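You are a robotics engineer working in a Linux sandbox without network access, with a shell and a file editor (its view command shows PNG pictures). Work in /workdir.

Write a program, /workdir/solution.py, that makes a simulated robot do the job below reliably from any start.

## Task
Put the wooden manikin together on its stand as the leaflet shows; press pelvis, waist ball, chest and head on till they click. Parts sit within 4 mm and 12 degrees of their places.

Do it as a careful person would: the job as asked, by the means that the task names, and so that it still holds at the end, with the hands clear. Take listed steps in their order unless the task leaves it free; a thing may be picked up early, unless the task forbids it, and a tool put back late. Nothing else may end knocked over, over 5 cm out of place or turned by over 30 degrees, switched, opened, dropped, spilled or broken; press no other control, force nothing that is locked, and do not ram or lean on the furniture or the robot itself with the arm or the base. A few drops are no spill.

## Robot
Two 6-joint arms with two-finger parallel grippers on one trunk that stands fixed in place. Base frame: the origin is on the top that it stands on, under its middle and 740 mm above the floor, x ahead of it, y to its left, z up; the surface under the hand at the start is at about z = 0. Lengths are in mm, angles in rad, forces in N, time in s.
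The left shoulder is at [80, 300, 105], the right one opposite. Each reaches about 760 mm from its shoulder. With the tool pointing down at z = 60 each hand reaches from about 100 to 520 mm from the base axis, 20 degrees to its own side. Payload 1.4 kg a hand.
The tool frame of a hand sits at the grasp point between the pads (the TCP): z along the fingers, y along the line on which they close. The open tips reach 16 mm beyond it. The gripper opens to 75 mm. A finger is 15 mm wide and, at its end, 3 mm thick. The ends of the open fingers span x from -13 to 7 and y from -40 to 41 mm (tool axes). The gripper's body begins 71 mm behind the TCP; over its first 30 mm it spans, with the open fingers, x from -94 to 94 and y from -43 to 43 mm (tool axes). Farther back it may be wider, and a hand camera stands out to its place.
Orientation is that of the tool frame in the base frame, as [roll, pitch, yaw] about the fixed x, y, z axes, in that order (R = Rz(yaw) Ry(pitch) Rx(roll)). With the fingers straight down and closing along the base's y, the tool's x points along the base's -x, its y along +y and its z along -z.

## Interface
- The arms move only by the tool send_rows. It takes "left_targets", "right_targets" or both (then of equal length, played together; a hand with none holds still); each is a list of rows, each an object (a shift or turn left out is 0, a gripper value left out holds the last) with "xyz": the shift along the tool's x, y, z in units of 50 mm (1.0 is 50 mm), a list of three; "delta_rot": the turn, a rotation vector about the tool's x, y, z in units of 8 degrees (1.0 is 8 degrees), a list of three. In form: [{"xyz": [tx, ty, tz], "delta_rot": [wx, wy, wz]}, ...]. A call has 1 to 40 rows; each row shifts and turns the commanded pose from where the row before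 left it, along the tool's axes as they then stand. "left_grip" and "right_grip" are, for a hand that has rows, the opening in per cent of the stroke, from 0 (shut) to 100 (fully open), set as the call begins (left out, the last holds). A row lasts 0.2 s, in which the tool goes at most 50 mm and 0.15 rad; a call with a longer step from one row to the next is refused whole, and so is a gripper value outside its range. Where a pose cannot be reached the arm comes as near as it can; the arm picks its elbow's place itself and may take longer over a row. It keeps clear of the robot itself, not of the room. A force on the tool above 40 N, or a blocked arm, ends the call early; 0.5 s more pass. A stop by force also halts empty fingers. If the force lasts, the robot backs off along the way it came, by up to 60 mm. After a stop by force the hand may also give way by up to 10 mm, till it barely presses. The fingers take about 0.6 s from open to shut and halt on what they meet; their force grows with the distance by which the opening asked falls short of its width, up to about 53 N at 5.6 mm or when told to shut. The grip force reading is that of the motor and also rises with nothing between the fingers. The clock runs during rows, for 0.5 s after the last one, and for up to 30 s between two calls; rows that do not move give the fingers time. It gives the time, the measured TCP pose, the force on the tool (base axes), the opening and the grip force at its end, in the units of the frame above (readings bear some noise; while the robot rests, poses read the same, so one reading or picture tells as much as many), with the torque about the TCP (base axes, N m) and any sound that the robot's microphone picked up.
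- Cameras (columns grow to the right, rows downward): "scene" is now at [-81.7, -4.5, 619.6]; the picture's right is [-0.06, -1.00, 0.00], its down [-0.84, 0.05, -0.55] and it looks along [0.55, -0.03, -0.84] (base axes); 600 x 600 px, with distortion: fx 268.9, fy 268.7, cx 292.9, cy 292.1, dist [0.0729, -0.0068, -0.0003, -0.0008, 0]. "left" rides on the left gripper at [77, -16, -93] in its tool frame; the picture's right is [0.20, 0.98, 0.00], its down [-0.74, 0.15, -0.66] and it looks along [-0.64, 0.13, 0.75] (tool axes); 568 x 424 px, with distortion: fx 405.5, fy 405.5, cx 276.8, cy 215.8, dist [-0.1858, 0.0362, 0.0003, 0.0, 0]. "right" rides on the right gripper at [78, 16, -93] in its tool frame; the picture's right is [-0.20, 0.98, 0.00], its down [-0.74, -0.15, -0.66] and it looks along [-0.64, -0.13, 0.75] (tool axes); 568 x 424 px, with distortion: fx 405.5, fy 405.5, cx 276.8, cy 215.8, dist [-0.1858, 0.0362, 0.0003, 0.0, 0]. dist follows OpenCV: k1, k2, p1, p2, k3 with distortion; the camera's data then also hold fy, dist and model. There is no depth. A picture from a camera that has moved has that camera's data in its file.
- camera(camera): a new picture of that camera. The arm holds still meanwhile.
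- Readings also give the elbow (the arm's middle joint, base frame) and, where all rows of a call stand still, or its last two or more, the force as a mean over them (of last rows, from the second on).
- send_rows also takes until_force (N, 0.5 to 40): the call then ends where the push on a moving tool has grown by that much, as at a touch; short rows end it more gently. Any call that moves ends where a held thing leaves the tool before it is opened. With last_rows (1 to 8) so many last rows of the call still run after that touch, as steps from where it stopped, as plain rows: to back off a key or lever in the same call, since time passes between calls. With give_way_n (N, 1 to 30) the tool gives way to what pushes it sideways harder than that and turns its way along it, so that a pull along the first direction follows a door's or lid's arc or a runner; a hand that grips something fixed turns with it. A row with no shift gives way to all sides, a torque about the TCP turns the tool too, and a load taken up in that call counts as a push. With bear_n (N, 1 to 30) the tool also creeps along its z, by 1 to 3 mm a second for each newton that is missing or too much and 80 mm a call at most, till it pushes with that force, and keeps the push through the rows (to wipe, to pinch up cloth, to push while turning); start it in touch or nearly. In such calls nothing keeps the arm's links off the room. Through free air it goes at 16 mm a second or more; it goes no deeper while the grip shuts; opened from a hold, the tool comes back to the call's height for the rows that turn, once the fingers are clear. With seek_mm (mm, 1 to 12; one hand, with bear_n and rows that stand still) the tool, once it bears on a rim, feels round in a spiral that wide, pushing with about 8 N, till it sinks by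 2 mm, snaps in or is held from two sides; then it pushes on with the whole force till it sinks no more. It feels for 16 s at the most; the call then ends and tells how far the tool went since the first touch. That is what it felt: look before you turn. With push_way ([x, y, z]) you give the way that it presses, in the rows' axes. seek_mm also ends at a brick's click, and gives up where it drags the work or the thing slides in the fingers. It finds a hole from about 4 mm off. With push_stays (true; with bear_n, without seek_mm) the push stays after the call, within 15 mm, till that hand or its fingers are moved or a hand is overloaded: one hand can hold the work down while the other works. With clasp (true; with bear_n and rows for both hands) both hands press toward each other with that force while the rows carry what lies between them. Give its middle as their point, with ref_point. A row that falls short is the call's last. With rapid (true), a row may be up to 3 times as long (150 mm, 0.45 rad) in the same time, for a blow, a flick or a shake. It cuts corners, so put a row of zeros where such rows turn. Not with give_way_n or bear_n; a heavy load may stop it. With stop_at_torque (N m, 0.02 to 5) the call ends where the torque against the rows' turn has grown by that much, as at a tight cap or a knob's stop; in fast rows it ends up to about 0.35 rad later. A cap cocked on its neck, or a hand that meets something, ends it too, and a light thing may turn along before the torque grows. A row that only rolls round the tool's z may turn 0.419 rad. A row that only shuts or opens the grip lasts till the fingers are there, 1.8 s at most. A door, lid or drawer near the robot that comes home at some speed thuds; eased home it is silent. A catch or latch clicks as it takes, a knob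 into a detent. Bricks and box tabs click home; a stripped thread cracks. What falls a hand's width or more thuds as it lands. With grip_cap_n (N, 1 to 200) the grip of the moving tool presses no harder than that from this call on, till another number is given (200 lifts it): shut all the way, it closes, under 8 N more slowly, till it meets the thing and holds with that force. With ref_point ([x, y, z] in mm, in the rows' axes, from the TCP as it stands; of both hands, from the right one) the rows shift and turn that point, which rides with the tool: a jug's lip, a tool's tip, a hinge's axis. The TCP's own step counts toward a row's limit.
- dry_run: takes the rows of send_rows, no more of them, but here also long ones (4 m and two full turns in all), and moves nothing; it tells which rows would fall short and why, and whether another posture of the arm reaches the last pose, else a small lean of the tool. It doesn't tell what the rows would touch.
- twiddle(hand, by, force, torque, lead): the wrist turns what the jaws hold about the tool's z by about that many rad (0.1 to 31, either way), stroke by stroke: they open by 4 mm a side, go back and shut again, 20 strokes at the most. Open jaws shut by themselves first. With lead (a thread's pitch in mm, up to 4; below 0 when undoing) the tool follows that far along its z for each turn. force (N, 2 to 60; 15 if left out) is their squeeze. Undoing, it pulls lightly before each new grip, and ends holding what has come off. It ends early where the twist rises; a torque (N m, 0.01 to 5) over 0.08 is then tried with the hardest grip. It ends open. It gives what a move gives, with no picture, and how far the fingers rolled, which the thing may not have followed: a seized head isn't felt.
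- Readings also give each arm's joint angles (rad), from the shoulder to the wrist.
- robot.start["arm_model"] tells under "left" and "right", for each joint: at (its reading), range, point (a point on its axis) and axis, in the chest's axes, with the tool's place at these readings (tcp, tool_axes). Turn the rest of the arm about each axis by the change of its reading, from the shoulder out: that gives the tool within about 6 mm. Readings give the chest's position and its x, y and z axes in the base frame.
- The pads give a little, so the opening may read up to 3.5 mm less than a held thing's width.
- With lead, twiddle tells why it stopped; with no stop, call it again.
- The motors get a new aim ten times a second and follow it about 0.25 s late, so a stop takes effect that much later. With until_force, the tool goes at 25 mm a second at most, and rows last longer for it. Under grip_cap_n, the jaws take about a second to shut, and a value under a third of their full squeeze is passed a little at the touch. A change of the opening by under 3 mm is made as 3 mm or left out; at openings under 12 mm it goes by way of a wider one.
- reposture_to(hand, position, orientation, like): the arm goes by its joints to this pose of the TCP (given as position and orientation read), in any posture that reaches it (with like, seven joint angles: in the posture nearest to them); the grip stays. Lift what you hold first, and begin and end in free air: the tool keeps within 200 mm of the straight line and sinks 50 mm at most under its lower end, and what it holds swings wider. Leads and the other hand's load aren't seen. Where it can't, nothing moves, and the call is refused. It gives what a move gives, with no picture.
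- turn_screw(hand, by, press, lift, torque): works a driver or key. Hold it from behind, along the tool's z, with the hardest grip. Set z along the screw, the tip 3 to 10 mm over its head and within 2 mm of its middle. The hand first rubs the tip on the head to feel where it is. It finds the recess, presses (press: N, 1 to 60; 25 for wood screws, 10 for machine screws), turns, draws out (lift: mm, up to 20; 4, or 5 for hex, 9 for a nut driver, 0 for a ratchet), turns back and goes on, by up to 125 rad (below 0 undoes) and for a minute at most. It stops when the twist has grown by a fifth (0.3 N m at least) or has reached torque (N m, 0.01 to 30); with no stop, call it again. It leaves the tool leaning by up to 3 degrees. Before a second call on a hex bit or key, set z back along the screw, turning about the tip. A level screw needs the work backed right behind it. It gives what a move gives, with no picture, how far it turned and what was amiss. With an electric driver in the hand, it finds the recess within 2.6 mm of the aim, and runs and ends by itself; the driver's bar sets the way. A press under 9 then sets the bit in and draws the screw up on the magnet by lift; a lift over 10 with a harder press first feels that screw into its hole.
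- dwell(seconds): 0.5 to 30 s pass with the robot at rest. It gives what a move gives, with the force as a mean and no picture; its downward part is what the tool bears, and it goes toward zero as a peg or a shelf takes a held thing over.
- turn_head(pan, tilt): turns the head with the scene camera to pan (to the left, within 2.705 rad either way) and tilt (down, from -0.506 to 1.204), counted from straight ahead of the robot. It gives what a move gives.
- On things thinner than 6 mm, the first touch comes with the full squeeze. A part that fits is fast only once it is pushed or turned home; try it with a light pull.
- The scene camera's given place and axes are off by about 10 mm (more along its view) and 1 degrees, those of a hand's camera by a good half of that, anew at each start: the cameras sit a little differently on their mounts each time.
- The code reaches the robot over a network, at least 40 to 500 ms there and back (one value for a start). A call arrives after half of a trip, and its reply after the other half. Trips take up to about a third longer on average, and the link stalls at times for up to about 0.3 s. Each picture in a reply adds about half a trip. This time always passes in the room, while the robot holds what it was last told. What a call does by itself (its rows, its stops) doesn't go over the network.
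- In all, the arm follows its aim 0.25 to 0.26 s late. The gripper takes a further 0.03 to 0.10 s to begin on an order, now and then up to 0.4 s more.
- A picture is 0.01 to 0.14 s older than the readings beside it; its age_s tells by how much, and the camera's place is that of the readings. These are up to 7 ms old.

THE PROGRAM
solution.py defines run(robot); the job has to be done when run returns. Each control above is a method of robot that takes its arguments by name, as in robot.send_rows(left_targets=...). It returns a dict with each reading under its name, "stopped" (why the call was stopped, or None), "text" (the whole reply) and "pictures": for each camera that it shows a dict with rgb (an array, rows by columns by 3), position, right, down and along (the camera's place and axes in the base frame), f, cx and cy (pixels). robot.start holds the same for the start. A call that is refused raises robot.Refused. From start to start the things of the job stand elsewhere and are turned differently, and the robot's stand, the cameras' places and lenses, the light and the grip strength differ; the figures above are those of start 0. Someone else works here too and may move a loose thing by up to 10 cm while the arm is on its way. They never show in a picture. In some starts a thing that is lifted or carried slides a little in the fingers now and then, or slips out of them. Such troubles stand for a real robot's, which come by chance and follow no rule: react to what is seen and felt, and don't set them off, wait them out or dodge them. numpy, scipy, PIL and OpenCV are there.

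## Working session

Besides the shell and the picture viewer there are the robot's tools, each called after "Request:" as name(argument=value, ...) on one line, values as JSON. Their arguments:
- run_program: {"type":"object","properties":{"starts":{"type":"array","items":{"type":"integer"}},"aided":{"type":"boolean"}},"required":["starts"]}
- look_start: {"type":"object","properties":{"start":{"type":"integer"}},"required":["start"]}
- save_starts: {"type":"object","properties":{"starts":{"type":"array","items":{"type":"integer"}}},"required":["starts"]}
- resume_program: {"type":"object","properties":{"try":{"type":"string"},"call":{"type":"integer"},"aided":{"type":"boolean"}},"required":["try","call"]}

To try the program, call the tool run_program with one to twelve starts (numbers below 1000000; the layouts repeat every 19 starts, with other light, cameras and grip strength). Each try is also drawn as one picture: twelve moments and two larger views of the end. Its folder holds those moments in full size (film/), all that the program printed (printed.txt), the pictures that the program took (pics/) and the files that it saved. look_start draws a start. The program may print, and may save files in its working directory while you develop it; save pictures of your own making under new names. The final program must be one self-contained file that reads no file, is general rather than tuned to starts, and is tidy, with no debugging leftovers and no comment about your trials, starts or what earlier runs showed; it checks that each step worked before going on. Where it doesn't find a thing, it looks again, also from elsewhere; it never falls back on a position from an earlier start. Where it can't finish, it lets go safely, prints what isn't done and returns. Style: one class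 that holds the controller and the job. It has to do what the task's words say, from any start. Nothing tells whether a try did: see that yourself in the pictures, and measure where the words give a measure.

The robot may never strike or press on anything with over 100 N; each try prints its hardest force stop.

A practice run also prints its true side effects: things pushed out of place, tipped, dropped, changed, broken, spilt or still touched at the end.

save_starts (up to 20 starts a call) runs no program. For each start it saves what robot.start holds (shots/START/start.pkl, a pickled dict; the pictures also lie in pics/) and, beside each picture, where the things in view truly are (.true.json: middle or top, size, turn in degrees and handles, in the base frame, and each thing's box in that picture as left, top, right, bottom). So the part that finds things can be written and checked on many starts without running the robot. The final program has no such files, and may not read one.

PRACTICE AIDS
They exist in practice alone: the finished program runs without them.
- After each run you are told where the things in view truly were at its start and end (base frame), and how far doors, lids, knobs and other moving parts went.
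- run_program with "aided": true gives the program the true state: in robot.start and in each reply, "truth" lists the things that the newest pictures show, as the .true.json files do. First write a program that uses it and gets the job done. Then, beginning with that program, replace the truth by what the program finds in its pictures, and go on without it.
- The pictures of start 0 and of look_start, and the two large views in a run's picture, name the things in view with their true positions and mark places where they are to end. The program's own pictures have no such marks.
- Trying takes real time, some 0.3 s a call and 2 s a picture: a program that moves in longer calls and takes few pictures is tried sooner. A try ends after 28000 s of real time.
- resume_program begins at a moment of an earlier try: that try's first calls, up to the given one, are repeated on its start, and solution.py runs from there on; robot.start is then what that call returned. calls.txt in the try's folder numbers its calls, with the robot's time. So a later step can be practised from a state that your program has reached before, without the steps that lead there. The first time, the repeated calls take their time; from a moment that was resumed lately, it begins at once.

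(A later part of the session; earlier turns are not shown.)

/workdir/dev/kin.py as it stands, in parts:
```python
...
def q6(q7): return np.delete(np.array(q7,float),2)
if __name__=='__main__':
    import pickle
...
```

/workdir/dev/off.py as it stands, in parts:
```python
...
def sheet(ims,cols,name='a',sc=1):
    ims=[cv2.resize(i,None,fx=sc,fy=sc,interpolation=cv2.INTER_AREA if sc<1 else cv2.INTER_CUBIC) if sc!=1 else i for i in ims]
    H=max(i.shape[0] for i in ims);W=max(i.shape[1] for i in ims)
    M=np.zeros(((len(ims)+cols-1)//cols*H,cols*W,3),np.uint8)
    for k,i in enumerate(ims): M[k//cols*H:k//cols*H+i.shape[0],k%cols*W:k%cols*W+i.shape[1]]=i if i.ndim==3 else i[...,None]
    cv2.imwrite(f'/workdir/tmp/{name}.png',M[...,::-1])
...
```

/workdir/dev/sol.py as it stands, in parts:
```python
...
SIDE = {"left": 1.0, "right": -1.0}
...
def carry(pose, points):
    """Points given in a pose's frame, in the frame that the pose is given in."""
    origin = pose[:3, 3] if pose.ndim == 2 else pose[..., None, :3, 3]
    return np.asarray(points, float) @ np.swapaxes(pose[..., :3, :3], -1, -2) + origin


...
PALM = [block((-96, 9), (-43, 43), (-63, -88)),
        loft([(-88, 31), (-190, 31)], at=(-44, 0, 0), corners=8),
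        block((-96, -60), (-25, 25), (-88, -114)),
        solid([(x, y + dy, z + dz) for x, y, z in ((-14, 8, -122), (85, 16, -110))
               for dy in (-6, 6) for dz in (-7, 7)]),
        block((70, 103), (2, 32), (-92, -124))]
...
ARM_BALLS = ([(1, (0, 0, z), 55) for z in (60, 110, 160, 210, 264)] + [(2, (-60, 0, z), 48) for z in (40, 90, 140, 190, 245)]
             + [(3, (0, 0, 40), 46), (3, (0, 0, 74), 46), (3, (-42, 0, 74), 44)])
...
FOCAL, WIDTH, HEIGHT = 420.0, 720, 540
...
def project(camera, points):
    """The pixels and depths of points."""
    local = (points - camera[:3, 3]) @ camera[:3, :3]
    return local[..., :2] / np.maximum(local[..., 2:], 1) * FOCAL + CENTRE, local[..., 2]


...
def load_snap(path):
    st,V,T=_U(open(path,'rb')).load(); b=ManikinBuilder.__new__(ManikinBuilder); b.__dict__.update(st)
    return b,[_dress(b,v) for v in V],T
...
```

```bash
cd /workdir/dev && cat exp/w1.py && cat build.py && cat src/10_arm.py
```

```text
def run(robot):
    b=begin(robot)
    try:
        if b.figure is None: b.look_round()
        out=[]; b.grip('right',30)
        for q in np.radians([[50,-15,85,60,90,0],[50,-15,85,60,135,-90],[50,-15,85,20,90,90],[10,-10,90,75,90,0],[-40,-20,95,70,60,60]]):
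            b.travel('right',q,rest=3); L=b.links('right',b.joints('right')); p=(L[4][:3,3]*2+L[5][:3,3])/3; eyes=[]
            for k in range(3):
                joints,E=b.camera_posts('left',p,(-0.7,1.2),(280,420),40000)
                ok=np.nonzero(b.clearance('left',joints[:600],OPEN_GAP,np.r_[b.obstacles(),b.arm_cover('right',margin=40)])>=AMPLE_ROOM)[0] if len(joints) else []
                if not len(ok): break
                i=ok[0] if not eyes else ok[cdist(E[ok],eyes).min(1).argmax()]; eyes.append(E[i])
                with suppress(Setback):
                    b.travel('left',joints[i],rest=3); v=b.shoot('left'); v.links=b.links('right',b.joints('right')); v.ogap=b.gap('right'); out.append(v)
            b.travel('left',PARK)
        b.keep_survey(out,'wrist')
    except Exception: log(_tb.format_exc()); print(_tb.format_exc()[-400:])
"""python3 build.py [exp]  -> /workdir/solution.py (dev build with logging) and dev/sol.py ; python3 build.py final"""
import sys,glob,re
src=''.join(open(f).read() for f in sorted(glob.glob('/workdir/dev/src/*.py')))
arg=sys.argv[1] if len(sys.argv)>1 else ''
if arg=='final':
    out=''.join(l for l in src.splitlines(True) if not l.rstrip().endswith('#D'))
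    open('/workdir/solution.py','w').write(out)
else:
    src+='\n\n'+open('/workdir/dev/devhooks.py').read()
    open('/workdir/dev/sol.py','w').write(src)
    if arg: open('/workdir/solution.py','w').write(src+'\n\n'+(open(f'/workdir/dev/exp/{arg}.py').read()))
# ---------------------------------------------------------------- the arm

SHOULDER, UPPER_ARM, FOREARM, FOREARM_BEND, WRIST = 20.0, 264.0, 252.25, 0.2401, 74.0
TCP_OFFSET = np.array([44.0, 0.0, 166.2])
JOINT_LOW = np.array([-2.583, -1.536, 0.45, -1.536, 0.035, -2.059])
JOINT_HIGH = np.array([2.0, 2.059, 3.054, 1.536, 3.107, 2.059])  # the first joint is not to take the arm behind the mast
JOINT_LEVERS = np.array([450.0, 450.0, 400.0, 270.0, 220.0, 140.0])
JOINT_SAG = np.radians([0, 0.04, 0.08, 0.24, 0.7, 0])             # per N m of load
JOINT_STIFFNESS = np.array([80, 80, 80, 10, 10, 10]) * 1e3       # N mm per rad
JOINT_PLAY = np.radians([0.115, 0.01, 0, 0, 0.055, 0.02])
LINK_MASSES = ((1, 1.47, (0, 0, 132)), (2, 0.98, (-30, 0, 122)), (3, 0.47, (0, 0, 37)),
               (4, 0.4, (0, 0, 10)), (5, 0.7, (-34, 0, -96)))

# An arm's errors: its camera's shift and turn on the mount, the joints' zeros, its foot's shift and lean.
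ERROR_SPREAD = np.r_[4, 4, 8, [0.012] * 3, [0.03] * 6, [7] * 3, 0.005, 0.015]
ERROR_COUNT = len(ERROR_SPREAD)


def arm_foot(hand):
    return np.array([60.0, 300.0 * SIDE[hand], 105.0])


def link_poses(hand, joints):
    """The poses of the six links; the last is the tool's."""
    q, side = np.moveaxis(np.asarray(joints, float), -1, 0), SIDE[hand]
    steps = ((about(2, -side * q[0]), arm_foot(hand)),
             (about(1, q[1]), (SHOULDER, 0, 0)),
             (about(1, q[2]), (0, 0, UPPER_ARM)),
             (about(1, q[3]), (-FOREARM * np.sin(FOREARM_BEND), 0, FOREARM * np.cos(FOREARM_BEND))),
             (about(0, -side * (q[4] - np.pi / 2)), (0, 0, WRIST)),
             (about(2, -side * q[5]), (0, 0, 0)))
    poses = [np.eye(4)]
    for rotation, position in steps:
        poses.append(poses[-1] @ make_pose(rotation, position))
    return poses[1:-1] + [poses[-1] @ shift(TCP_OFFSET)]


def joint_axes(hand, links):
    """Each joint's direction and a point on it."""
    side = SIDE[hand]
    ways = [links[i][..., :3, axis] * sign
            for i, (axis, sign) in enumerate(((2, -side), (1, 1), (1, 1), (1, 1), (0, -side), (2, -side)))]
    return np.stack(ways, -2), np.stack([links[i][..., :3, 3] for i in (0, 1, 2, 3, 4, 4)], -2)


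def solve_joints(hand, pose):
    """The joint angles that give a tool pose; nan where it is too far."""
    rotation, side = pose[..., :3, :3], SIDE[hand]
    wrist = pose[..., :3, 3] - rotation @ TCP_OFFSET - arm_foot(hand)
    heading = np.arctan2(wrist[..., 1], wrist[..., 0])
    local = about(2, -heading) @ rotation
    pitch = (np.arctan2(local[..., 0, 2], local[..., 2, 2]) + 0.8) % (2 * np.pi) - 0.8
    swing = np.arcsin(np.clip(-local[..., 1, 2], -1, 1))
    out = np.hypot(wrist[..., 0], wrist[..., 1]) - SHOULDER - WRIST * np.sin(pitch)
    up = wrist[..., 2] - WRIST * np.cos(pitch)
    cosine = (out ** 2 + up ** 2 - UPPER_ARM ** 2 - FOREARM ** 2) / (2 * UPPER_ARM * FOREARM)
    bend = np.arccos(np.where(np.abs(cosine) <= 1, cosine, np.nan))
    lean = np.arctan2(out, up) - np.arctan2(FOREARM * np.sin(bend), UPPER_ARM + FOREARM * np.cos(bend))
    rest = about(0, -swing) @ about(1, -pitch) @ local
    roll = np.arctan2(rest[..., 1, 0], rest[..., 0, 0])
    elbow = bend + FOREARM_BEND
    return np.stack([-side * heading, lean, elbow, pitch - lean - elbow, np.pi / 2 - side * swing, -side * roll], -1)


def joint_room(joints):
    """How far the joint nearest to its end is from it; negative where the pose is out of reach."""
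    return np.nan_to_num(np.minimum(joints - JOINT_LOW, JOINT_HIGH - joints).min(-1), nan=-1.0)


def sag(hand, joints):
    """How far the joints give under the arm's own weight."""
    links = link_poses(hand, joints)
    ways, points = joint_axes(hand, links)
    torque = 0.0
    for link, mass, middle in LINK_MASSES:
        lever = (links[link] @ np.r_[middle, 1])[..., None, :3] - points
        torque = torque + (np.cross(lever, UP * -9.81e-3 * mass) * ways).sum(-1) * (np.arange(6) <= link)
    return JOINT_SAG * torque


def foot_error(hand, errors):
    return make_pose(turn(np.r_[errors[15:], 0]), arm_foot(hand) + errors[12:15]) @ shift(-arm_foot(hand))


def true_links(hand, joints, play, errors):
    """Where the links truly are at these joint readings."""
    angles = joints + errors[6:12] + sag(hand, joints) - JOINT_PLAY * play
    foot = foot_error(hand, errors)
    return [foot @ link for link in link_poses(hand, angles)]


def true_camera(hand, joints, play, errors, mount):
    """Where the hand's camera truly is, and how that changes with each of the arm's errors."""
    links = true_links(hand, joints, play, errors)
    pose = links[-1] @ mount @ make_pose(turn(errors[3:6]), errors[:3])
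    ways, points = joint_axes(hand, links)
    change = np.zeros((6, ERROR_COUNT))
    change[:3, :3] = change[3:, 3:6] = pose[:3, :3]
    change[:, 6:12] = np.r_[np.cross(ways, pose[:3, 3] - points).T, ways.T]
    change[:3, 12:15] = np.eye(3)
    change[:, 15:] = np.r_[-cross_matrix(pose[:3, 3] - arm_foot(hand)), np.eye(3)][:, :2]
    return pose, change


def joint_span(a, b):
    """About how far the hand goes between two sets of joint angles."""
    return np.linalg.norm((a - b) * JOINT_LEVERS, axis=-1)


def connect(start, goal, is_free, chance):
    """Joint angles from start to goal with free straight lines between them, by a random tree from each; or None."""
    if is_free(start, goal):
        return [start, goal]
    trees = [[[start]], [[goal]]]
    for attempt in range(300):
        mine, theirs = trees[attempt % 2], trees[1 - attempt % 2]
        sample = mine[0][0] + (goal - start) * chance.uniform(-0.3, 0.3) * (attempt > 5)
        sample[1] -= chance.uniform(0.1, 0.6)
        sample = np.clip(sample + chance.normal(0, min(0.01 * attempt, 0.5), 6), JOINT_LOW + 0.12, JOINT_HIGH - 0.12)
        branch = min(mine, key=lambda way: joint_span(way[-1], sample))
        if is_free(branch[-1], sample):
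            mine.append(branch + [sample])
            for other in sorted(theirs, key=lambda way: joint_span(way[-1], sample))[:2]:
                if is_free(sample, other[-1]):
                    return tighten((mine[-1] + other[::-1])[::-1 if attempt % 2 else 1], is_free, chance)
    return None


def tighten(path, is_free, chance):
    """The path with its corners drawn in as far as it stays free."""
    for _ in range(30):
        if len(path) > 2:
            k = chance.integers(1, len(path) - 1)
            before, corner, after = path[k - 1:k + 2]
            drawn = corner + ((before + after) / 2 - corner) * chance.uniform(0, 1) * (chance.random(6) < 0.6)
            if len(path) > 3 and is_free(before, after):
                del path[k]
            elif is_free(before, drawn) and is_free(drawn, after):
                path[k] = drawn
    return path
```

```bash
cd /workdir/dev && python3 build.py main && cat src/30_pictures.py && cat src/50_core.py
```

```text
# ---------------------------------------------------------------- pictures

# Every picture is redrawn as this camera without distortion would have taken it.
FOCAL, WIDTH, HEIGHT = 420.0, 720, 540
CENTRE = np.array([WIDTH, HEIGHT]) / 2


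def straighten(picture):
    """The picture without distortion, and which of its pixels are filled."""
    lens = np.array([[picture["f"], 0, picture["cx"]], [0, picture["fy"], picture["cy"]], [0, 0, 1]])
    ideal = np.array([[FOCAL, 0, CENTRE[0]], [0, FOCAL, CENTRE[1]], [0, 0, 1]])
    across, down = cv2.initUndistortRectifyMap(lens, np.asarray(picture["dist"], float), None, ideal,
                                               (WIDTH, HEIGHT), cv2.CV_32FC1)
    rgb = np.ascontiguousarray(picture["rgb"], np.uint8)
    filled = (across > 2) & (down > 2) & (across < rgb.shape[1] - 3) & (down < rgb.shape[0] - 3)
    return cv2.remap(rgb, across, down, cv2.INTER_CUBIC, borderMode=cv2.BORDER_REPLICATE), filled


def project(camera, points):
    """The pixels and depths of points."""
    local = (points - camera[:3, 3]) @ camera[:3, :3]
    return local[..., :2] / np.maximum(local[..., 2:], 1) * FOCAL + CENTRE, local[..., 2]


def pixel_change(camera, points):
    """How the pixels of points change as the points shift."""
    local = ((points - camera[..., :3, 3])[:, None] @ camera[..., :3, :3])[:, 0]
    depth = np.maximum(local[:, 2], 20)[:, None, None]
    slope = np.concatenate([np.broadcast_to(np.eye(2), (len(local), 2, 2)), -local[:, :2, None] / depth], 2)
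    return FOCAL / depth * slope @ np.swapaxes(camera[..., :3, :3], -1, -2)


def look_up(image, pixels):
    """An image's values at some pixels; zero outside it."""
    pixels = np.clip(pixels, -9, 9999).astype(np.float32)
    flat = pixels.reshape(-1, 2)
    rows = np.resize(flat, (len(flat) // 1000 + 1, 1000, 2))
    values = cv2.remap(image, rows, None, cv2.INTER_LINEAR)
    return values.reshape((-1,) + image.shape[2:])[:len(flat)].reshape(pixels.shape[:-1] + image.shape[2:])


def feature_tracks(views):
    """Spots that several views share, as view numbers, spot numbers and pixels."""
    sift, found = cv2.SIFT_create(nfeatures=2000, contrastThreshold=0.012), []
    for view in views:
        keys, looks = sift.detectAndCompute(cv2.cvtColor(view.rgb, cv2.COLOR_RGB2GRAY), view.filled.astype(np.uint8))
        small = [i for i, key in enumerate(keys) if key.size < 12]
        looks = looks[small] if small else np.zeros((0, 128), np.float32)
        found.append((np.array([keys[i].pt for i in small]) - 0.25, np.sqrt(looks / (looks.sum(1, keepdims=True) + 1))))
    starts = np.cumsum([0] + [len(pixels) for pixels, _ in found])
    pairs = [np.zeros((2, 0), int)]
    for i, j in combinations(range(len(views)), 2):
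        if views[i].pose[:3, 2] @ views[j].pose[:3, 2] < 0.6 or min(len(found[i][0]), len(found[j][0])) < 20:
            continue
        likeness = found[i][1] @ found[j][1].T
        best, (second, first) = likeness.argmax(1), np.partition(likeness, -2, axis=1)[:, -2:].T
        mutual = likeness.argmax(0)[best] == np.arange(len(best))
        on_fingers = np.abs(found[i][0] - found[j][0][best]).max(1) < 3
        mine = np.nonzero((1 - first < 0.5 * (1 - second)) & mutual & ~on_fingers)[0]
        if len(mine) < 15:
            continue
        agreed = cv2.findEssentialMat(found[i][0][mine], found[j][0][best[mine]], FOCAL, tuple(CENTRE),
                                      cv2.RANSAC, 0.999, 1.0)[1]
        if agreed is not None and np.count_nonzero(agreed) >= 15:
            mine = mine[agreed.ravel() > 0]
            pairs.append(np.array([starts[i] + mine, starts[j] + best[mine]]))
    pairs = np.concatenate(pairs, axis=1)
    graph = sparse.coo_matrix((np.ones(pairs.shape[1]), tuple(pairs)), shape=(starts[-1],) * 2)
    spot = connected_components(graph, directed=False)[1]
    seen_in = np.repeat(np.arange(len(views)), np.diff(starts))
    count = np.bincount(spot)
    once_each = np.bincount(np.unique(np.c_[spot, seen_in], axis=0)[:, 0]) == count
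    keep = ((count >= 3) & once_each)[spot]
    pixels = np.concatenate([pixels.reshape(-1, 2) for pixels, _ in found])
    return Record(view=seen_in[keep], spot=np.unique(spot[keep], return_inverse=True)[1], pixels=pixels[keep])


def triangulate(cameras, tracks):
    rays = unit((cameras[tracks.view, :3, :3] @ np.c_[(tracks.pixels - CENTRE) / FOCAL,
                                                      np.ones(len(tracks.view))][..., None])[..., 0])
    across = np.eye(3) - rays[:, :, None] * rays[:, None, :]
    count = tracks.spot.max() + 1
    left, right = np.zeros((count, 3, 3)), np.zeros((count, 3, 1))
    np.add.at(left, tracks.spot, across)
    np.add.at(right, tracks.spot, across @ cameras[tracks.view, :3, 3:])
    return np.linalg.solve(left + 1e-6 * np.eye(3), right)[..., 0]


def track_equations(cameras, tracks, tolerance):
    """The normal equations that shared spots give for nudges of the cameras, and the spots' median miss."""
    camera, places = cameras[tracks.view], triangulate(cameras, tracks)
    for _ in range(3):
        lever = places[tracks.spot] - camera[:, :3, 3]
        local = (lever[:, None] @ camera[:, :3, :3])[:, 0]
        miss = local[:, :2] / np.maximum(local[:, 2:], 20) * FOCAL + CENTRE - tracks.pixels
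        weight = (local[:, 2] > 50) / np.sqrt(1 + (miss ** 2).sum(1) / tolerance ** 2) / max(0.4, tolerance / 3)
        by_place = pixel_change(camera, places[tracks.spot]) * weight[:, None, None]
        weighed = (miss * weight[:, None])[..., None]
        firmness, pull = np.zeros((len(places), 3, 3)), np.zeros((len(places), 3, 1))
        np.add.at(firmness, tracks.spot, by_place.transpose(0, 2, 1) @ by_place)
        np.add.at(pull, tracks.spot, by_place.transpose(0, 2, 1) @ weighed)
        looseness = np.linalg.inv(firmness + 1e-6 * np.eye(3))
        places = places - (looseness @ pull)[..., 0]
    rows = np.arange(len(miss) + 1)
    by_camera = sparse.bsr_matrix((np.concatenate([-by_place, by_place @ cross_matrix(lever)], 2), tracks.view, rows),
                                  shape=(2 * len(miss), 6 * len(cameras))).tocsr()
    shared = by_camera.T @ sparse.bsr_matrix((by_place, tracks.spot, rows), shape=(2 * len(miss), 3 * len(places)))
    eased = shared @ sparse.bsr_matrix((looseness, np.arange(len(places)), np.arange(len(places) + 1)))
    return ((by_camera.T @ by_camera - eased @ shared.T).toarray(), by_camera.T @ weighed.ravel() - eased @ pull.ravel(),
            np.median(np.linalg.norm(miss, axis=1)))


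# ---------------------------------------------------------------- the controller and the job

ROW_SHIFT, ROW_TURN, MOST_ROWS = 50.0, np.radians(8), 40
PARK = np.radians([-25, -35, 115, 45, 90, 0])
SURVEY = {"left": np.radians([[13, -34, 106, 80, 106, -76], [52, 18, 74, 75, 131, -106], [64, 21, 63, 80, 120, -55],
                              [42, 33, 40, 70, 108, 10], [45, 6, 77, 68, 49, 56], [38, 4, 87, 78, 36, 65],
                              [36, -6, 88, 63, 48, 86], [51, 7, 86, 46, 31, 75], [25, -30, 109, 80, 76, 103],
                              [11, -9, 85, 80, 31, 80], [-12, -4, 88, 78, 34, 89], [23, -1, 123, -29, 41, 82]]),
          "right": np.radians([[4, -22, 116, 77, 32, 63], [-3, -31, 107, 65, 30, 92], [-4, -31, 107, 75, 62, 75],
                               [43, -18, 91, 78, 88, 104], [44, 5, 89, 62, 50, 87], [19, 16, 77, 61, 39, 101],
                               [37, -7, 124, -19, 115, 82], [53, 5, 77, 80, 110, -58], [34, 23, 52, 76, 95, -46],
                               [-4, -18, 105, 65, 102, -105], [11, -27, 107, 80, 103, -106],
                               [5, -40, 119, 80, 117, -100], [42, -2, 118, -6, 142, -78]])}
UNSEEN_HEIGHT = 190.0
# The robot's mast and the plates that its arms stand on, as rows of (x, y, z, radius).
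TRUNK = np.array([(0, 0, z, 45) for z in range(0, 640, 40)]
                 + [(x, side * y, 6, 9) for x, y, side in product(range(16, 80, 12), range(204, 400, 12), (1, -1))], float)
TRAVEL_MARGIN, CRUISING_HEIGHT = 8.0, 110.0
GONE, DOUBTFUL, STILL_THERE, FOUND, CERTAIN = 0.15, 0.25, 0.33, 0.48, 0.62        # shares of a thing's outline
# How far a view may be from where the joint readings put it.
FIXED_VIEW, SURVEY_VIEW, LOOSE_VIEW = np.repeat([(0.05, 0.0002), (0.25, 0.0008), (1.2, 0.004)], 3, axis=1)
GRIP_FORCE, PRESS_FORCES = 30.0, (4, 7, 10, 13, 16, 20, 24, 28, 32)
LIFT, HOVER = 30.0, 3.5
PINCH = UP * 5                      # about where the pads meet a part, in the tool's frame
MEETING_LOW, MEETING_HIGH = (170, -170, 150), (330, 130, 300)
STOPOVER_COST, HANDOVER_COST, UNKNOWN_COST = 1.5, 3.0, 9.0
MOST_MOVES, MOST_SETBACKS = 200, 20

Setback = RuntimeError


def make_manner(spare, slack=0.0, standoff=40.0, rise=LIFT, back=0.0):
    """A way to go about a grasp.

    The fingers open wider than the part by the spare. Slack is how much of the room round the hand is given up.
    The hand comes straight on from the standoff; with the part it rises and draws back.
    """
    return Record(spare=spare, slack=slack, standoff=standoff, rise=rise, back=back)


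PICKING, SQUEEZING = make_manner(15), make_manner(8, slack=4.5, rise=9, back=40)
UNHOOKING, PRISING = make_manner(9, rise=20), make_manner(8, slack=4.5, rise=20)
PUSHING = make_manner(0, slack=4.5, rise=0)
MEETING, LEAVING, FITTING = make_manner(11, standoff=60, rise=0), make_manner(10), make_manner(7, rise=22)


class ManikinBuilder:
    def __init__(self, robot):
        self.robot = robot
        self.reading = robot.start
        self.chance = np.random.default_rng(0)
        self.arms = {hand: Record(errors=np.zeros(ERROR_COUNT), play=np.zeros(6), trim=np.zeros(3), aim=self.read_pose(hand),
                                  mount=None, held=None, grasp=None, pinched=None, width=0.0, purpose=None, barred=[], tried=[])
                     for hand in HANDS}
        self.things, self.seats, self.furniture = [], make_seats(), TRUNK
        self.figure = None                  # the stand with the parts that are on it
        self.clues, self.searched = [], []  # places at which to look for missing things, and those looked at
        self.clicked = False

    # ------------------------------------------------------------ readings

    def read_pose(self, hand):
        rotation = Rotation.from_euler("xyz", self.reading[hand + "_orientation"]).as_matrix()
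        return make_pose(rotation, self.reading[hand + "_position"])

    def joints(self, hand):
        return solve_joints(hand, self.read_pose(hand))

    def gap(self, hand):
        return float(self.reading[hand + "_finger_gap"])

    def has_lost_hold(self, hand):
        arm = self.arms[hand]
        return arm.held is not None and self.gap(hand) < max(arm.width - 5, EMPTY_GAP)

    def links(self, hand, joints, play=0.0):
        return true_links(hand, joints, play, self.arms[hand].errors)

    def tool(self, hand):
        """Where the tool truly is."""
        return self.links(hand, self.joints(hand), self.arms[hand].play)[-1]

    def joints_for(self, hand, pose):
        """The joint readings at which the tool truly has a pose, or each of several."""
        errors = self.arms[hand].errors
        angles = solve_joints(hand, inverse(foot_error(hand, errors)) @ pose)
        return angles - errors[6:12] - sag(hand, angles)

    # ------------------------------------------------------------ moving

    def send(self, hand, aims, rest=0, **options):
        """Takes the commanded pose through some poses. A move that is cut short is a setback."""
        arm = self.arms[hand]
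        aims = list(aims)
        aims += [aims[-1] if aims else arm.aim] * rest
        for first in range(0, len(aims), MOST_ROWS):
            batch = aims[first:first + MOST_ROWS]
            steps = [inverse(a) @ b for a, b in zip([arm.aim] + batch, batch)]
            rows = [{"xyz": (step[:3, 3] / ROW_SHIFT).tolist(),
                     "delta_rot": (turn_vector(step[:3, :3]) / ROW_TURN).tolist()} for step in steps]
            before = self.joints(hand)
            self.reading = self.robot.send_rows(**{hand + "_targets": rows}, **options)
            arm.play = np.clip(arm.play + np.nan_to_num(self.joints(hand) - before) / 0.003, -1, 1)
            arm.aim = batch[-1]
            self.clicked |= any(sound in str(self.reading.get("heard")) for sound in ("snap", "click"))
            self.log_move(hand, len(rows), options)  #D
            if self.reading["stopped"] or "out of reach" in self.reading["text"]:
                reason = self.reading["stopped"] or "out of reach"
                self.reset_aim(hand)
                raise Setback(f"the {hand} arm stopped: {reason}")
            if self.has_lost_hold(hand):
                raise Setback(f"the {arm.held.kind.name} has left the tool")

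    def reset_aim(self, hand):
        """Makes the pose at which a stopped arm has come to rest its commanded one."""
        arm, reading = self.arms[hand], self.robot.dwell(seconds=1.5)
        self.reading = reading
        arm.aim, arm.trim = self.read_pose(hand), np.zeros(3)
        with suppress(self.robot.Refused):
            self.reading = self.robot.reposture_to(hand=hand, position=reading[hand + "_position"],
                                                   orientation=reading[hand + "_orientation"],
                                                   like=reading[hand + "_joint angles"])

    def grip(self, hand, gap, **options):
        """Opens the fingers to a gap, or shuts them."""
        gap = min(gap, OPEN_GAP)
        if not gap or abs(gap - self.gap(hand)) > 2.5:
            self.send(hand, [], 1, **{hand + "_grip": float(100 * gap / OPEN_GAP)}, **options)
            if gap and abs(gap - self.gap(hand)) > 2.5:
                self.send(hand, [], 2)

    def set_gap(self, hand, gap):
        """Brings empty fingers to a gap. If they might meet something on the way, the hand first goes aside."""
        before = self.gap(hand)
        if abs(gap - before) < 2.5:
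            return
        balls = np.r_[self.obstacles(), self.arm_cover(OTHER[hand])]
        if min(hand_room(hand, self.tool(hand), each, balls) for each in np.linspace(before, gap, 5)[1:]) < 6:
            self.travel(hand, PARK)
        self.grip(hand, gap)
        if self.gap(hand) > gap + 4:
            self.grip(hand, before)
            raise Setback(f"something is between the {hand} fingers")

    def glide(self, hand, pose, step=10.0, rest=0):
        """Takes the tool straight to a pose."""
        arm = self.arms[hand]
        joints = self.joints_for(hand, pose)
        if joint_room(joints) < 0:
            raise Setback(f"the {hand} arm does not reach")
        way = deviation(shift(arm.trim) @ link_poses(hand, joints)[-1], arm.aim)
        count = int(max(np.linalg.norm(way[:3]), 170 * np.linalg.norm(way[3:])) / step) + 1
        self.send(hand, [nudge(arm.aim, way * share) for share in np.arange(1, count + 1) / count], rest)

    def settle(self, hand, pose, within, step=10.0):
        """Glides to a pose and trims the command till the soft joints have truly got there."""
        for _ in range(3):
            self.glide(hand, pose, step, rest=1)
            miss = deviation(pose, self.tool(hand))[:3]
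            if np.linalg.norm(miss * (1, 1, 0.45)) < within:
                break
            self.arms[hand].trim = self.arms[hand].trim + np.clip(0.7 * miss, -3, 3)

    def ease(self, hand, way, stir=0.0):
        """Shifts the command slowly. With a radius to stir by it circles on the way, so that what touches slides."""
        count = max(int(np.linalg.norm(way) / 1.2) + 1, int(4 * stir))
        shares = np.arange(1, count + 1) / count
        circles = about(2, np.arange(count) * 1.3 + self.chance.uniform(0, 7))[..., 0]
        ways = np.outer(shares, way) + circles * stir * np.sqrt(np.sin(np.pi * shares).clip(0))[:, None]
        self.send(hand, shift(ways) @ self.arms[hand].aim, 1)

    def follow(self, hand, path, step=28.0, rest=0):
        """Goes along straight lines between joint readings."""
        arm = self.arms[hand]
        arm.trim = np.zeros(3)
        last, aims = solve_joints(hand, arm.aim), []
        for joints in path:
            fine = link_poses(hand, np.linspace(last, joints, 21))[-1]
            rates = [(np.linalg.norm(way[:3]) / step, np.linalg.norm(way[3:]) / (step * 0.0045))
                     for way in map(deviation, fine[1:], fine[:-1])]
            aims += list(link_poses(hand, np.linspace(last, joints, int(20 * np.max(rates)) + 2)[1:])[-1])
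            last = joints
        try:
            self.send(hand, aims, rest)
        except Setback as setback:
            onward = solve_joints(hand, np.array(aims))
            nearest = joint_span(onward, self.joints(hand)).argmin()
            if "left the tool" not in str(setback):
                arm.barred.append(onward[min(nearest + 2, len(aims) - 1)])
            raise
        if len(aims) > 3:
            lately = self.joints(hand) - solve_joints(hand, aims[-3])
            arm.play = np.where(np.abs(lately) > 0.012, np.sign(lately), arm.play)

    def standing_off(self, hand, tool, manner):
        """The pose from which the tool comes straight on to another: as far back as is wanted and within reach."""
        poses = tool @ shift(np.outer(np.linspace(0.3, 1, 8) * -manner.standoff, UP))
        return poses[np.nonzero(joint_room(self.joints_for(hand, poses)) > 0.02)[0].max(initial=0)]

    def travel(self, hand, joints, rest=0):
        """Goes to some joint readings round all that is in the way, the other arm going aside if need be."""
        path = self.find_path(hand, self.joints(hand), joints)
        aside = None if path else self.find_path(OTHER[hand], self.joints(OTHER[hand]), PARK)
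        if aside:
            self.follow(OTHER[hand], aside)
            path = self.find_path(hand, self.joints(hand), joints)
        if not path:
            raise Setback(f"the {hand} arm finds no clear way")
        self.follow(hand, path, rest=rest)

    # ------------------------------------------------------------ keeping clear

    def obstacles(self, *without):
        """The furniture and the things that no hand holds, as rows of (x, y, z, radius). Missing ones count where they were."""
        placed = [(thing.kind, thing.haunt if thing.pose is None else thing.pose) for thing in self.things
                  if thing not in without and not self.holder(thing)]
        return np.concatenate([self.furniture] + [as_balls(carry(pose, kind.skin), 0.5) for kind, pose in placed if pose is not None])

    def link_cover(self, hand, joints):
        """An arm without its hand, as rows of (x, y, z, radius)."""
        middles, radii = arm_balls(self.links(hand, joints))
        return np.r_[np.c_[middles, radii + 24], [np.r_[arm_foot(hand) - UP * 30, 90]]]

    def arm_cover(self, hand, joints=None, margin=12.0):
        """An arm with its hand and load, as rows of (x, y, z, radius)."""
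        joints = self.joints(hand) if joints is None else joints
        tool = self.links(hand, joints)[-1]
        return np.r_[self.link_cover(hand, joints), as_balls(carry(tool, hand_skin(hand, self.gap(hand))), margin),
                     as_balls(carry(tool, self.load(hand)), margin - 9)]

    def holder(self, thing):
        return next((hand for hand, arm in self.arms.items() if arm.held is thing), None)

    def load(self, hand):
        """Points on what a hand holds, in the tool's frame."""
        arm = self.arms[hand]
        return np.zeros((0, 3)) if arm.held is None else carry(arm.grasp, arm.held.kind.rough_skin)

    def floor(self, points, grow=4.0):
        """The height of what things rest on under each point, with the board taken as somewhat larger."""
        if self.figure is None:
            return np.full(points.shape[:-1], UNSEEN_HEIGHT)
        off_board = np.abs((points[..., :2] - self.board[:2, 3]) @ self.board[:2, :2]) - BOARD_HALF
        return np.where(np.maximum(off_board[..., 0], off_board[..., 1]) < grow, BOARD_TOP, 0.0)

    def on_table(self, thing):
        return middle_of(thing)[2] < 60 and carry(thing.pose, thing.kind.points)[:, 2].min() < BOARD_TOP + 10

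    def headroom(self, hand, tools, gaps, load=np.zeros((0, 3))):
        """For each tool pose, how high hand and load are over the table, and over wherever a missing figure may be."""
        fingers, palm = hand_corners(hand, tools, gaps)
        points = np.concatenate([fingers, palm - UP * 7, carry(tools, load)], -2)
        heights = points[..., 2] - self.floor(points)
        if self.figure and self.figure.pose is None:
            near = np.linalg.norm(points[..., :2] - self.figure.haunt[:2, 3], axis=-1) < 150
            heights -= near * self.figure.kind.points[:, 2].max()
        return heights.min(-1)

    def clearance(self, hand, joints, gaps, balls, load=np.zeros((0, 3))):
        """For each row of joint readings, how far arm, hand and load are from some balls.

        A load may slide, so its distance counts for less.
        """
        links, gaps = self.links(hand, joints), np.broadcast_to(gaps, len(joints))
        room = np.array([hand_room(hand, tool, gap, balls) for tool, gap in zip(links[-1], gaps)])
        middles, radii = arm_balls(links)
        room = np.min([room, own_room(hand, links, gaps), guard_room(hand, joints, gaps), (middles[..., 2] - radii).min(1) - 2], 0)
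        for barred in self.arms[hand].barred:
            room = np.minimum(room, joint_span(joints, barred) / 4 - 10)
        coarse = balls[np.unique(np.round(balls[:, :3] / 16) @ (1, 1e3, 1e6), return_index=True)[1]]
        for middle, radius in zip(middles.transpose(1, 0, 2), radii):
            room = np.minimum(room, (cdist(middle, coarse[:, :3]) - coarse[:, 3]).min(1) - radius - 8)
        if len(load):
            distance, nearest = cKDTree(balls[:, :3]).query(carry(links[-1], load))
            room = np.minimum(room, (distance - balls[nearest, 3]).min(1) / 2.5)
        return room

    def find_path(self, hand, start, goal):
        """A list of joint readings that rises, crosses over the loose things and sinks to the goal, or None."""
        balls = np.r_[self.obstacles(), self.arm_cover(OTHER[hand])]
        gap, load = self.gap(hand), self.load(hand)

        def height(joints):
            return self.headroom(hand, self.links(hand, joints)[-1], gap, load)

        def room(joints):
            return np.minimum(self.clearance(hand, joints, gap, balls, load), height(joints) - level)

        def is_free(a, b, widening=0.1):
            line = np.linspace(a, b, int(joint_span(a, b) / 9) + 2)
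            needed = np.minimum(TRAVEL_MARGIN, (margins + widening * joint_span(line[:, None], ends)).min(1))
            return all((room(line[k::4]) >= needed[k::4]).all() for k in range(min(4, len(line))))

        def way_out(end):
            """From a low end the hand rises straight up, or else draws back along its fingers."""
            tool, rise = self.links(hand, end)[-1], CRUISING_HEIGHT - height(end)
            if self.figure and rise > 0:
                for way, widening in [(UP * rise * share, 0.1) for share in (1, 2 / 3, 1 / 3)] + [(-40 * tool[:3, 2], 0.02)]:
                    joints = self.joints_for(hand, shift(way) @ tool)
                    if joint_room(joints) > 0.05 and is_free(end, joints, widening):
                        return joints
            return end

        level, ends = 0.0, np.array([start, goal])
        margins = room(ends) - 1
        if margins[1] < -1:
            return None
        ends = np.array([way_out(start), way_out(goal)])
        level = np.clip(height(ends).min(), 30, CRUISING_HEIGHT) - 30
        margins = np.minimum(room(ends) - 1, TRAVEL_MARGIN)
        between = connect(*ends, is_free, self.chance)
        return between and [joints for joints, last in zip([*between, goal], [start, *between])
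                            if joints is goal or joint_span(joints, last) > 1]
```

```bash
cd /workdir/dev && cat > t80.py <<'EOF'
from off import *
b,V,T=load_snap('/workdir/runs/054_start72/v_wrist.pkl')
print(len(V))
def draw(v,balls=ARM_BALLS,size=380):
    L=v.links; im=v.rgb.copy()
    p=(L[4][:3,3]*2+L[5][:3,3])/3
    c,d=project(v.pose,p); r=190*FOCAL/d
    s=size/(2*r); M=np.array([[s,0,size/2-s*c[0]],[0,s,size/2-s*c[1]]])
    im=cv2.warpAffine(im,M,(size,size),flags=cv2.INTER_CUBIC)
    im=(255*(im/255.)**0.6).astype(np.uint8)
    f=lambda P:(project(v.pose,P)[0]*s+M[:,2])
    for link,place,rad in balls:
        m=carry(L[link],np.array(place,float)); px=f(m); dd=project(v.pose,m)[1]
        if dd>80: cv2.circle(im,tuple(int(x) for x in px),int(rad*FOCAL/dd*s),{1:(0,0,255),2:(0,200,0),3:(255,0,0),4:(255,0,255)}[link],1)
    for piece in PALM:
        P=carry(L[5],piece.points*(1,-SIDE['right'],1)); h=cv2.convexHull(f(P).astype(np.int32)); cv2.polylines(im,[h],True,(255,255,0),1)
    return im
if __name__=='__main__':
    a,z=int(sys.argv[1]),int(sys.argv[2])
    ims=[draw(v) for v in V[a:z]]
    for i,im in enumerate(ims): cv2.putText(im,str(a+i),(5,20),0,.7,(255,0,0),2)
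    sheet(ims,4)
EOF
./r t80.py 0 16
```

```text
15
```

View /workdir/tmp/a.png

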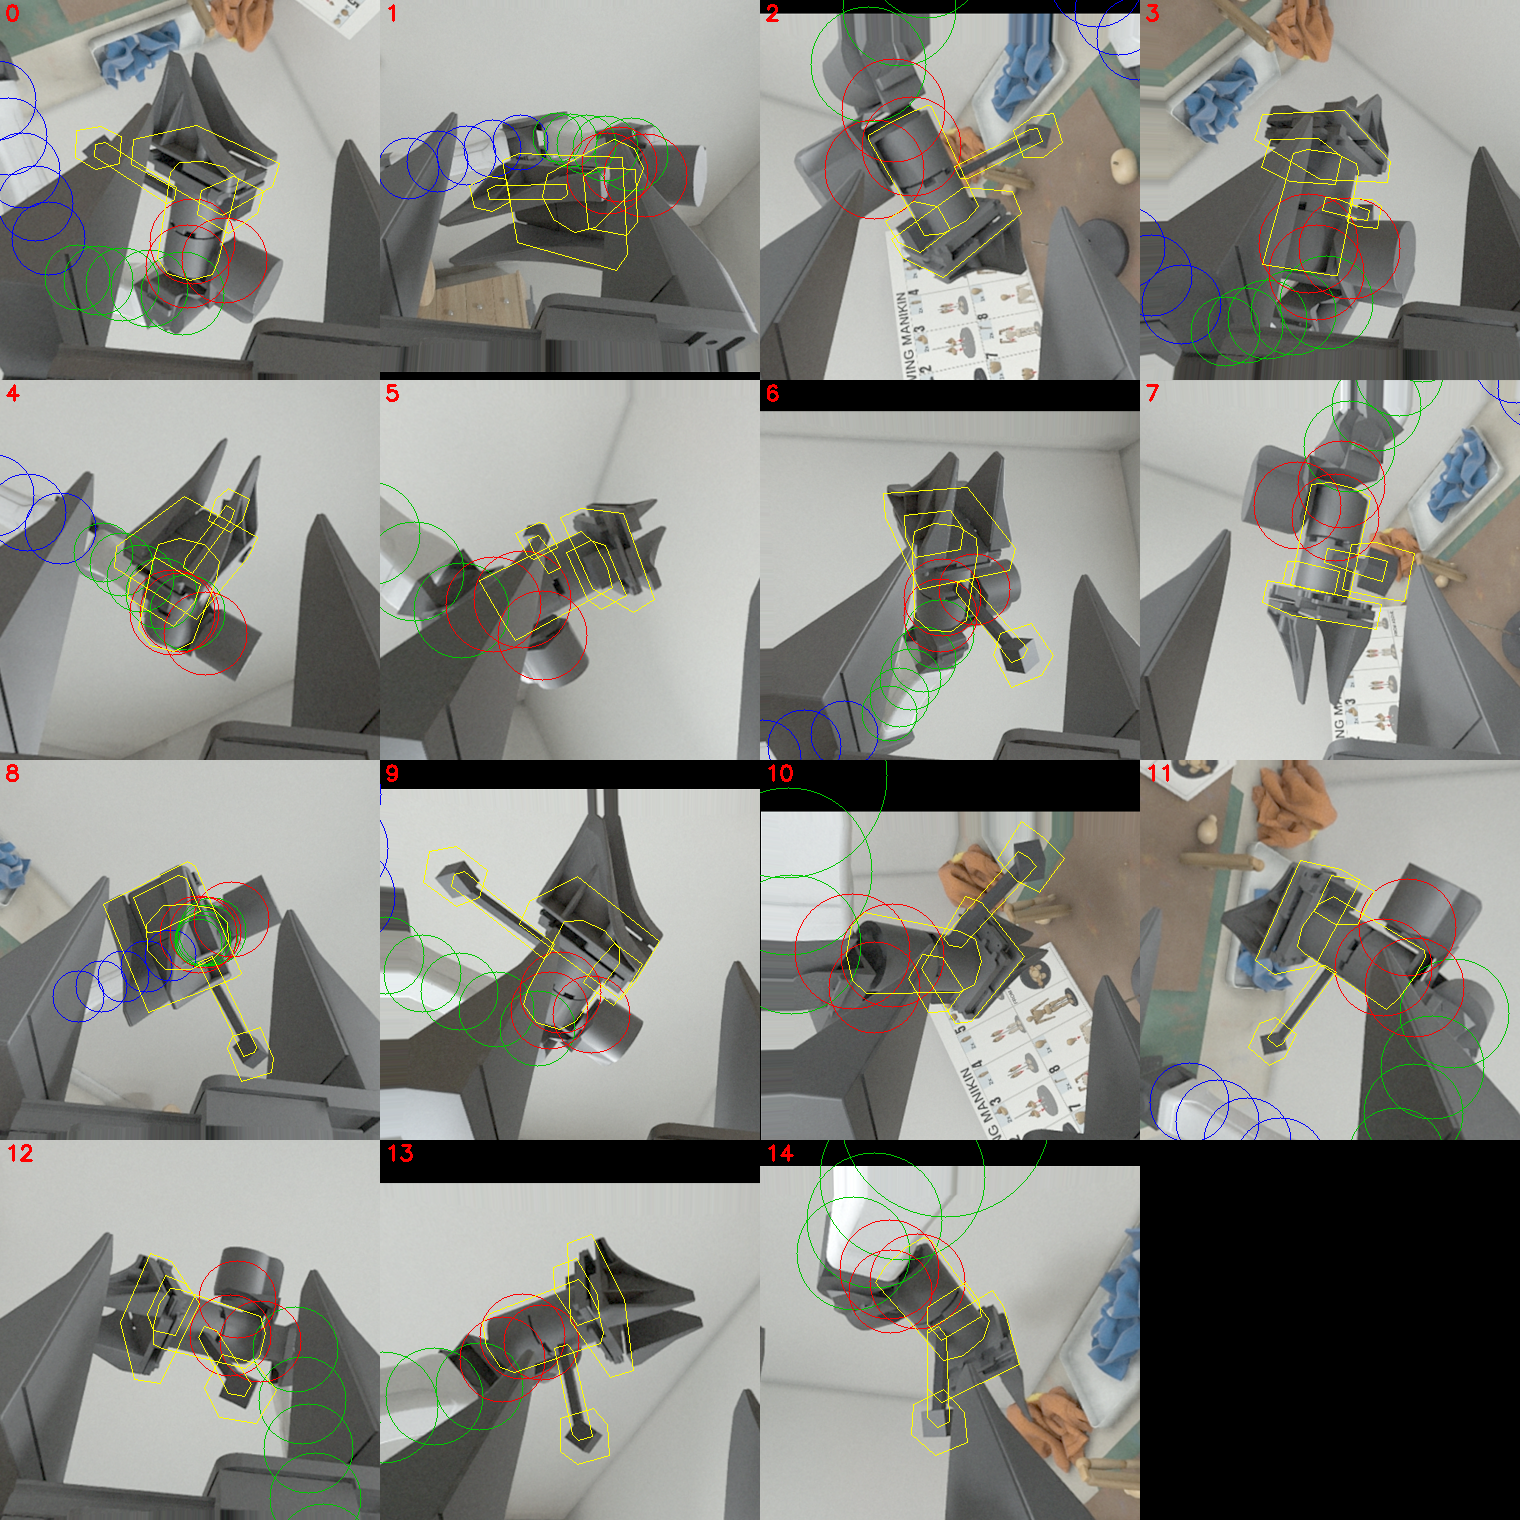

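```bash
cd /workdir/dev && cat > t81.py <<'EOF'
from t80 import *
new=[x for x in ARM_BALLS if x[0]==2 and x[1][2]>150]+[(3,(0,0,40),46),(3,(0,0,74),46),(3,(-66,0,74),44),(3,(-62,0,44),44)]
def draw2(v,size=500):
    L=v.links; im=v.rgb.copy()
    p=carry(L[3],np.array([-35,0,50.]))
    c,d=project(v.pose,p); r=120*FOCAL/d
    s=size/(2*r); M=np.array([[s,0,size/2-s*c[0]],[0,s,size/2-s*c[1]]])
    im=cv2.warpAffine(im,M,(size,size),flags=cv2.INTER_CUBIC)
    im=(255*(im/255.)**0.6).astype(np.uint8)
    f=lambda P:(project(v.pose,P)[0]*s+M[:,2])
    for link,place,rad in new:
        m=carry(L[link],np.array(place,float)); px=f(m); dd=project(v.pose,m)[1]
        if dd>80: cv2.circle(im,tuple(int(x) for x in px),int(rad*FOCAL/dd*s),{1:(0,0,255),2:(0,200,0),3:(255,0,0),4:(255,0,255)}[link],1)
    box=np.array(list(product((-95,-40),(-32,32),(25,106))),float)
    P=f(carry(L[3],box))
    for i in range(8):
        for j in range(i):
            if (box[i]!=box[j]).sum()==1: cv2.line(im,tuple(P[i].astype(int)),tuple(P[j].astype(int)),(0,255,255),1)
    return im
sheet([draw2(V[i]) for i in (0,2,3,4,7,8,9,11,12)],3)
EOF
./r t81.py
```

```text
15
```

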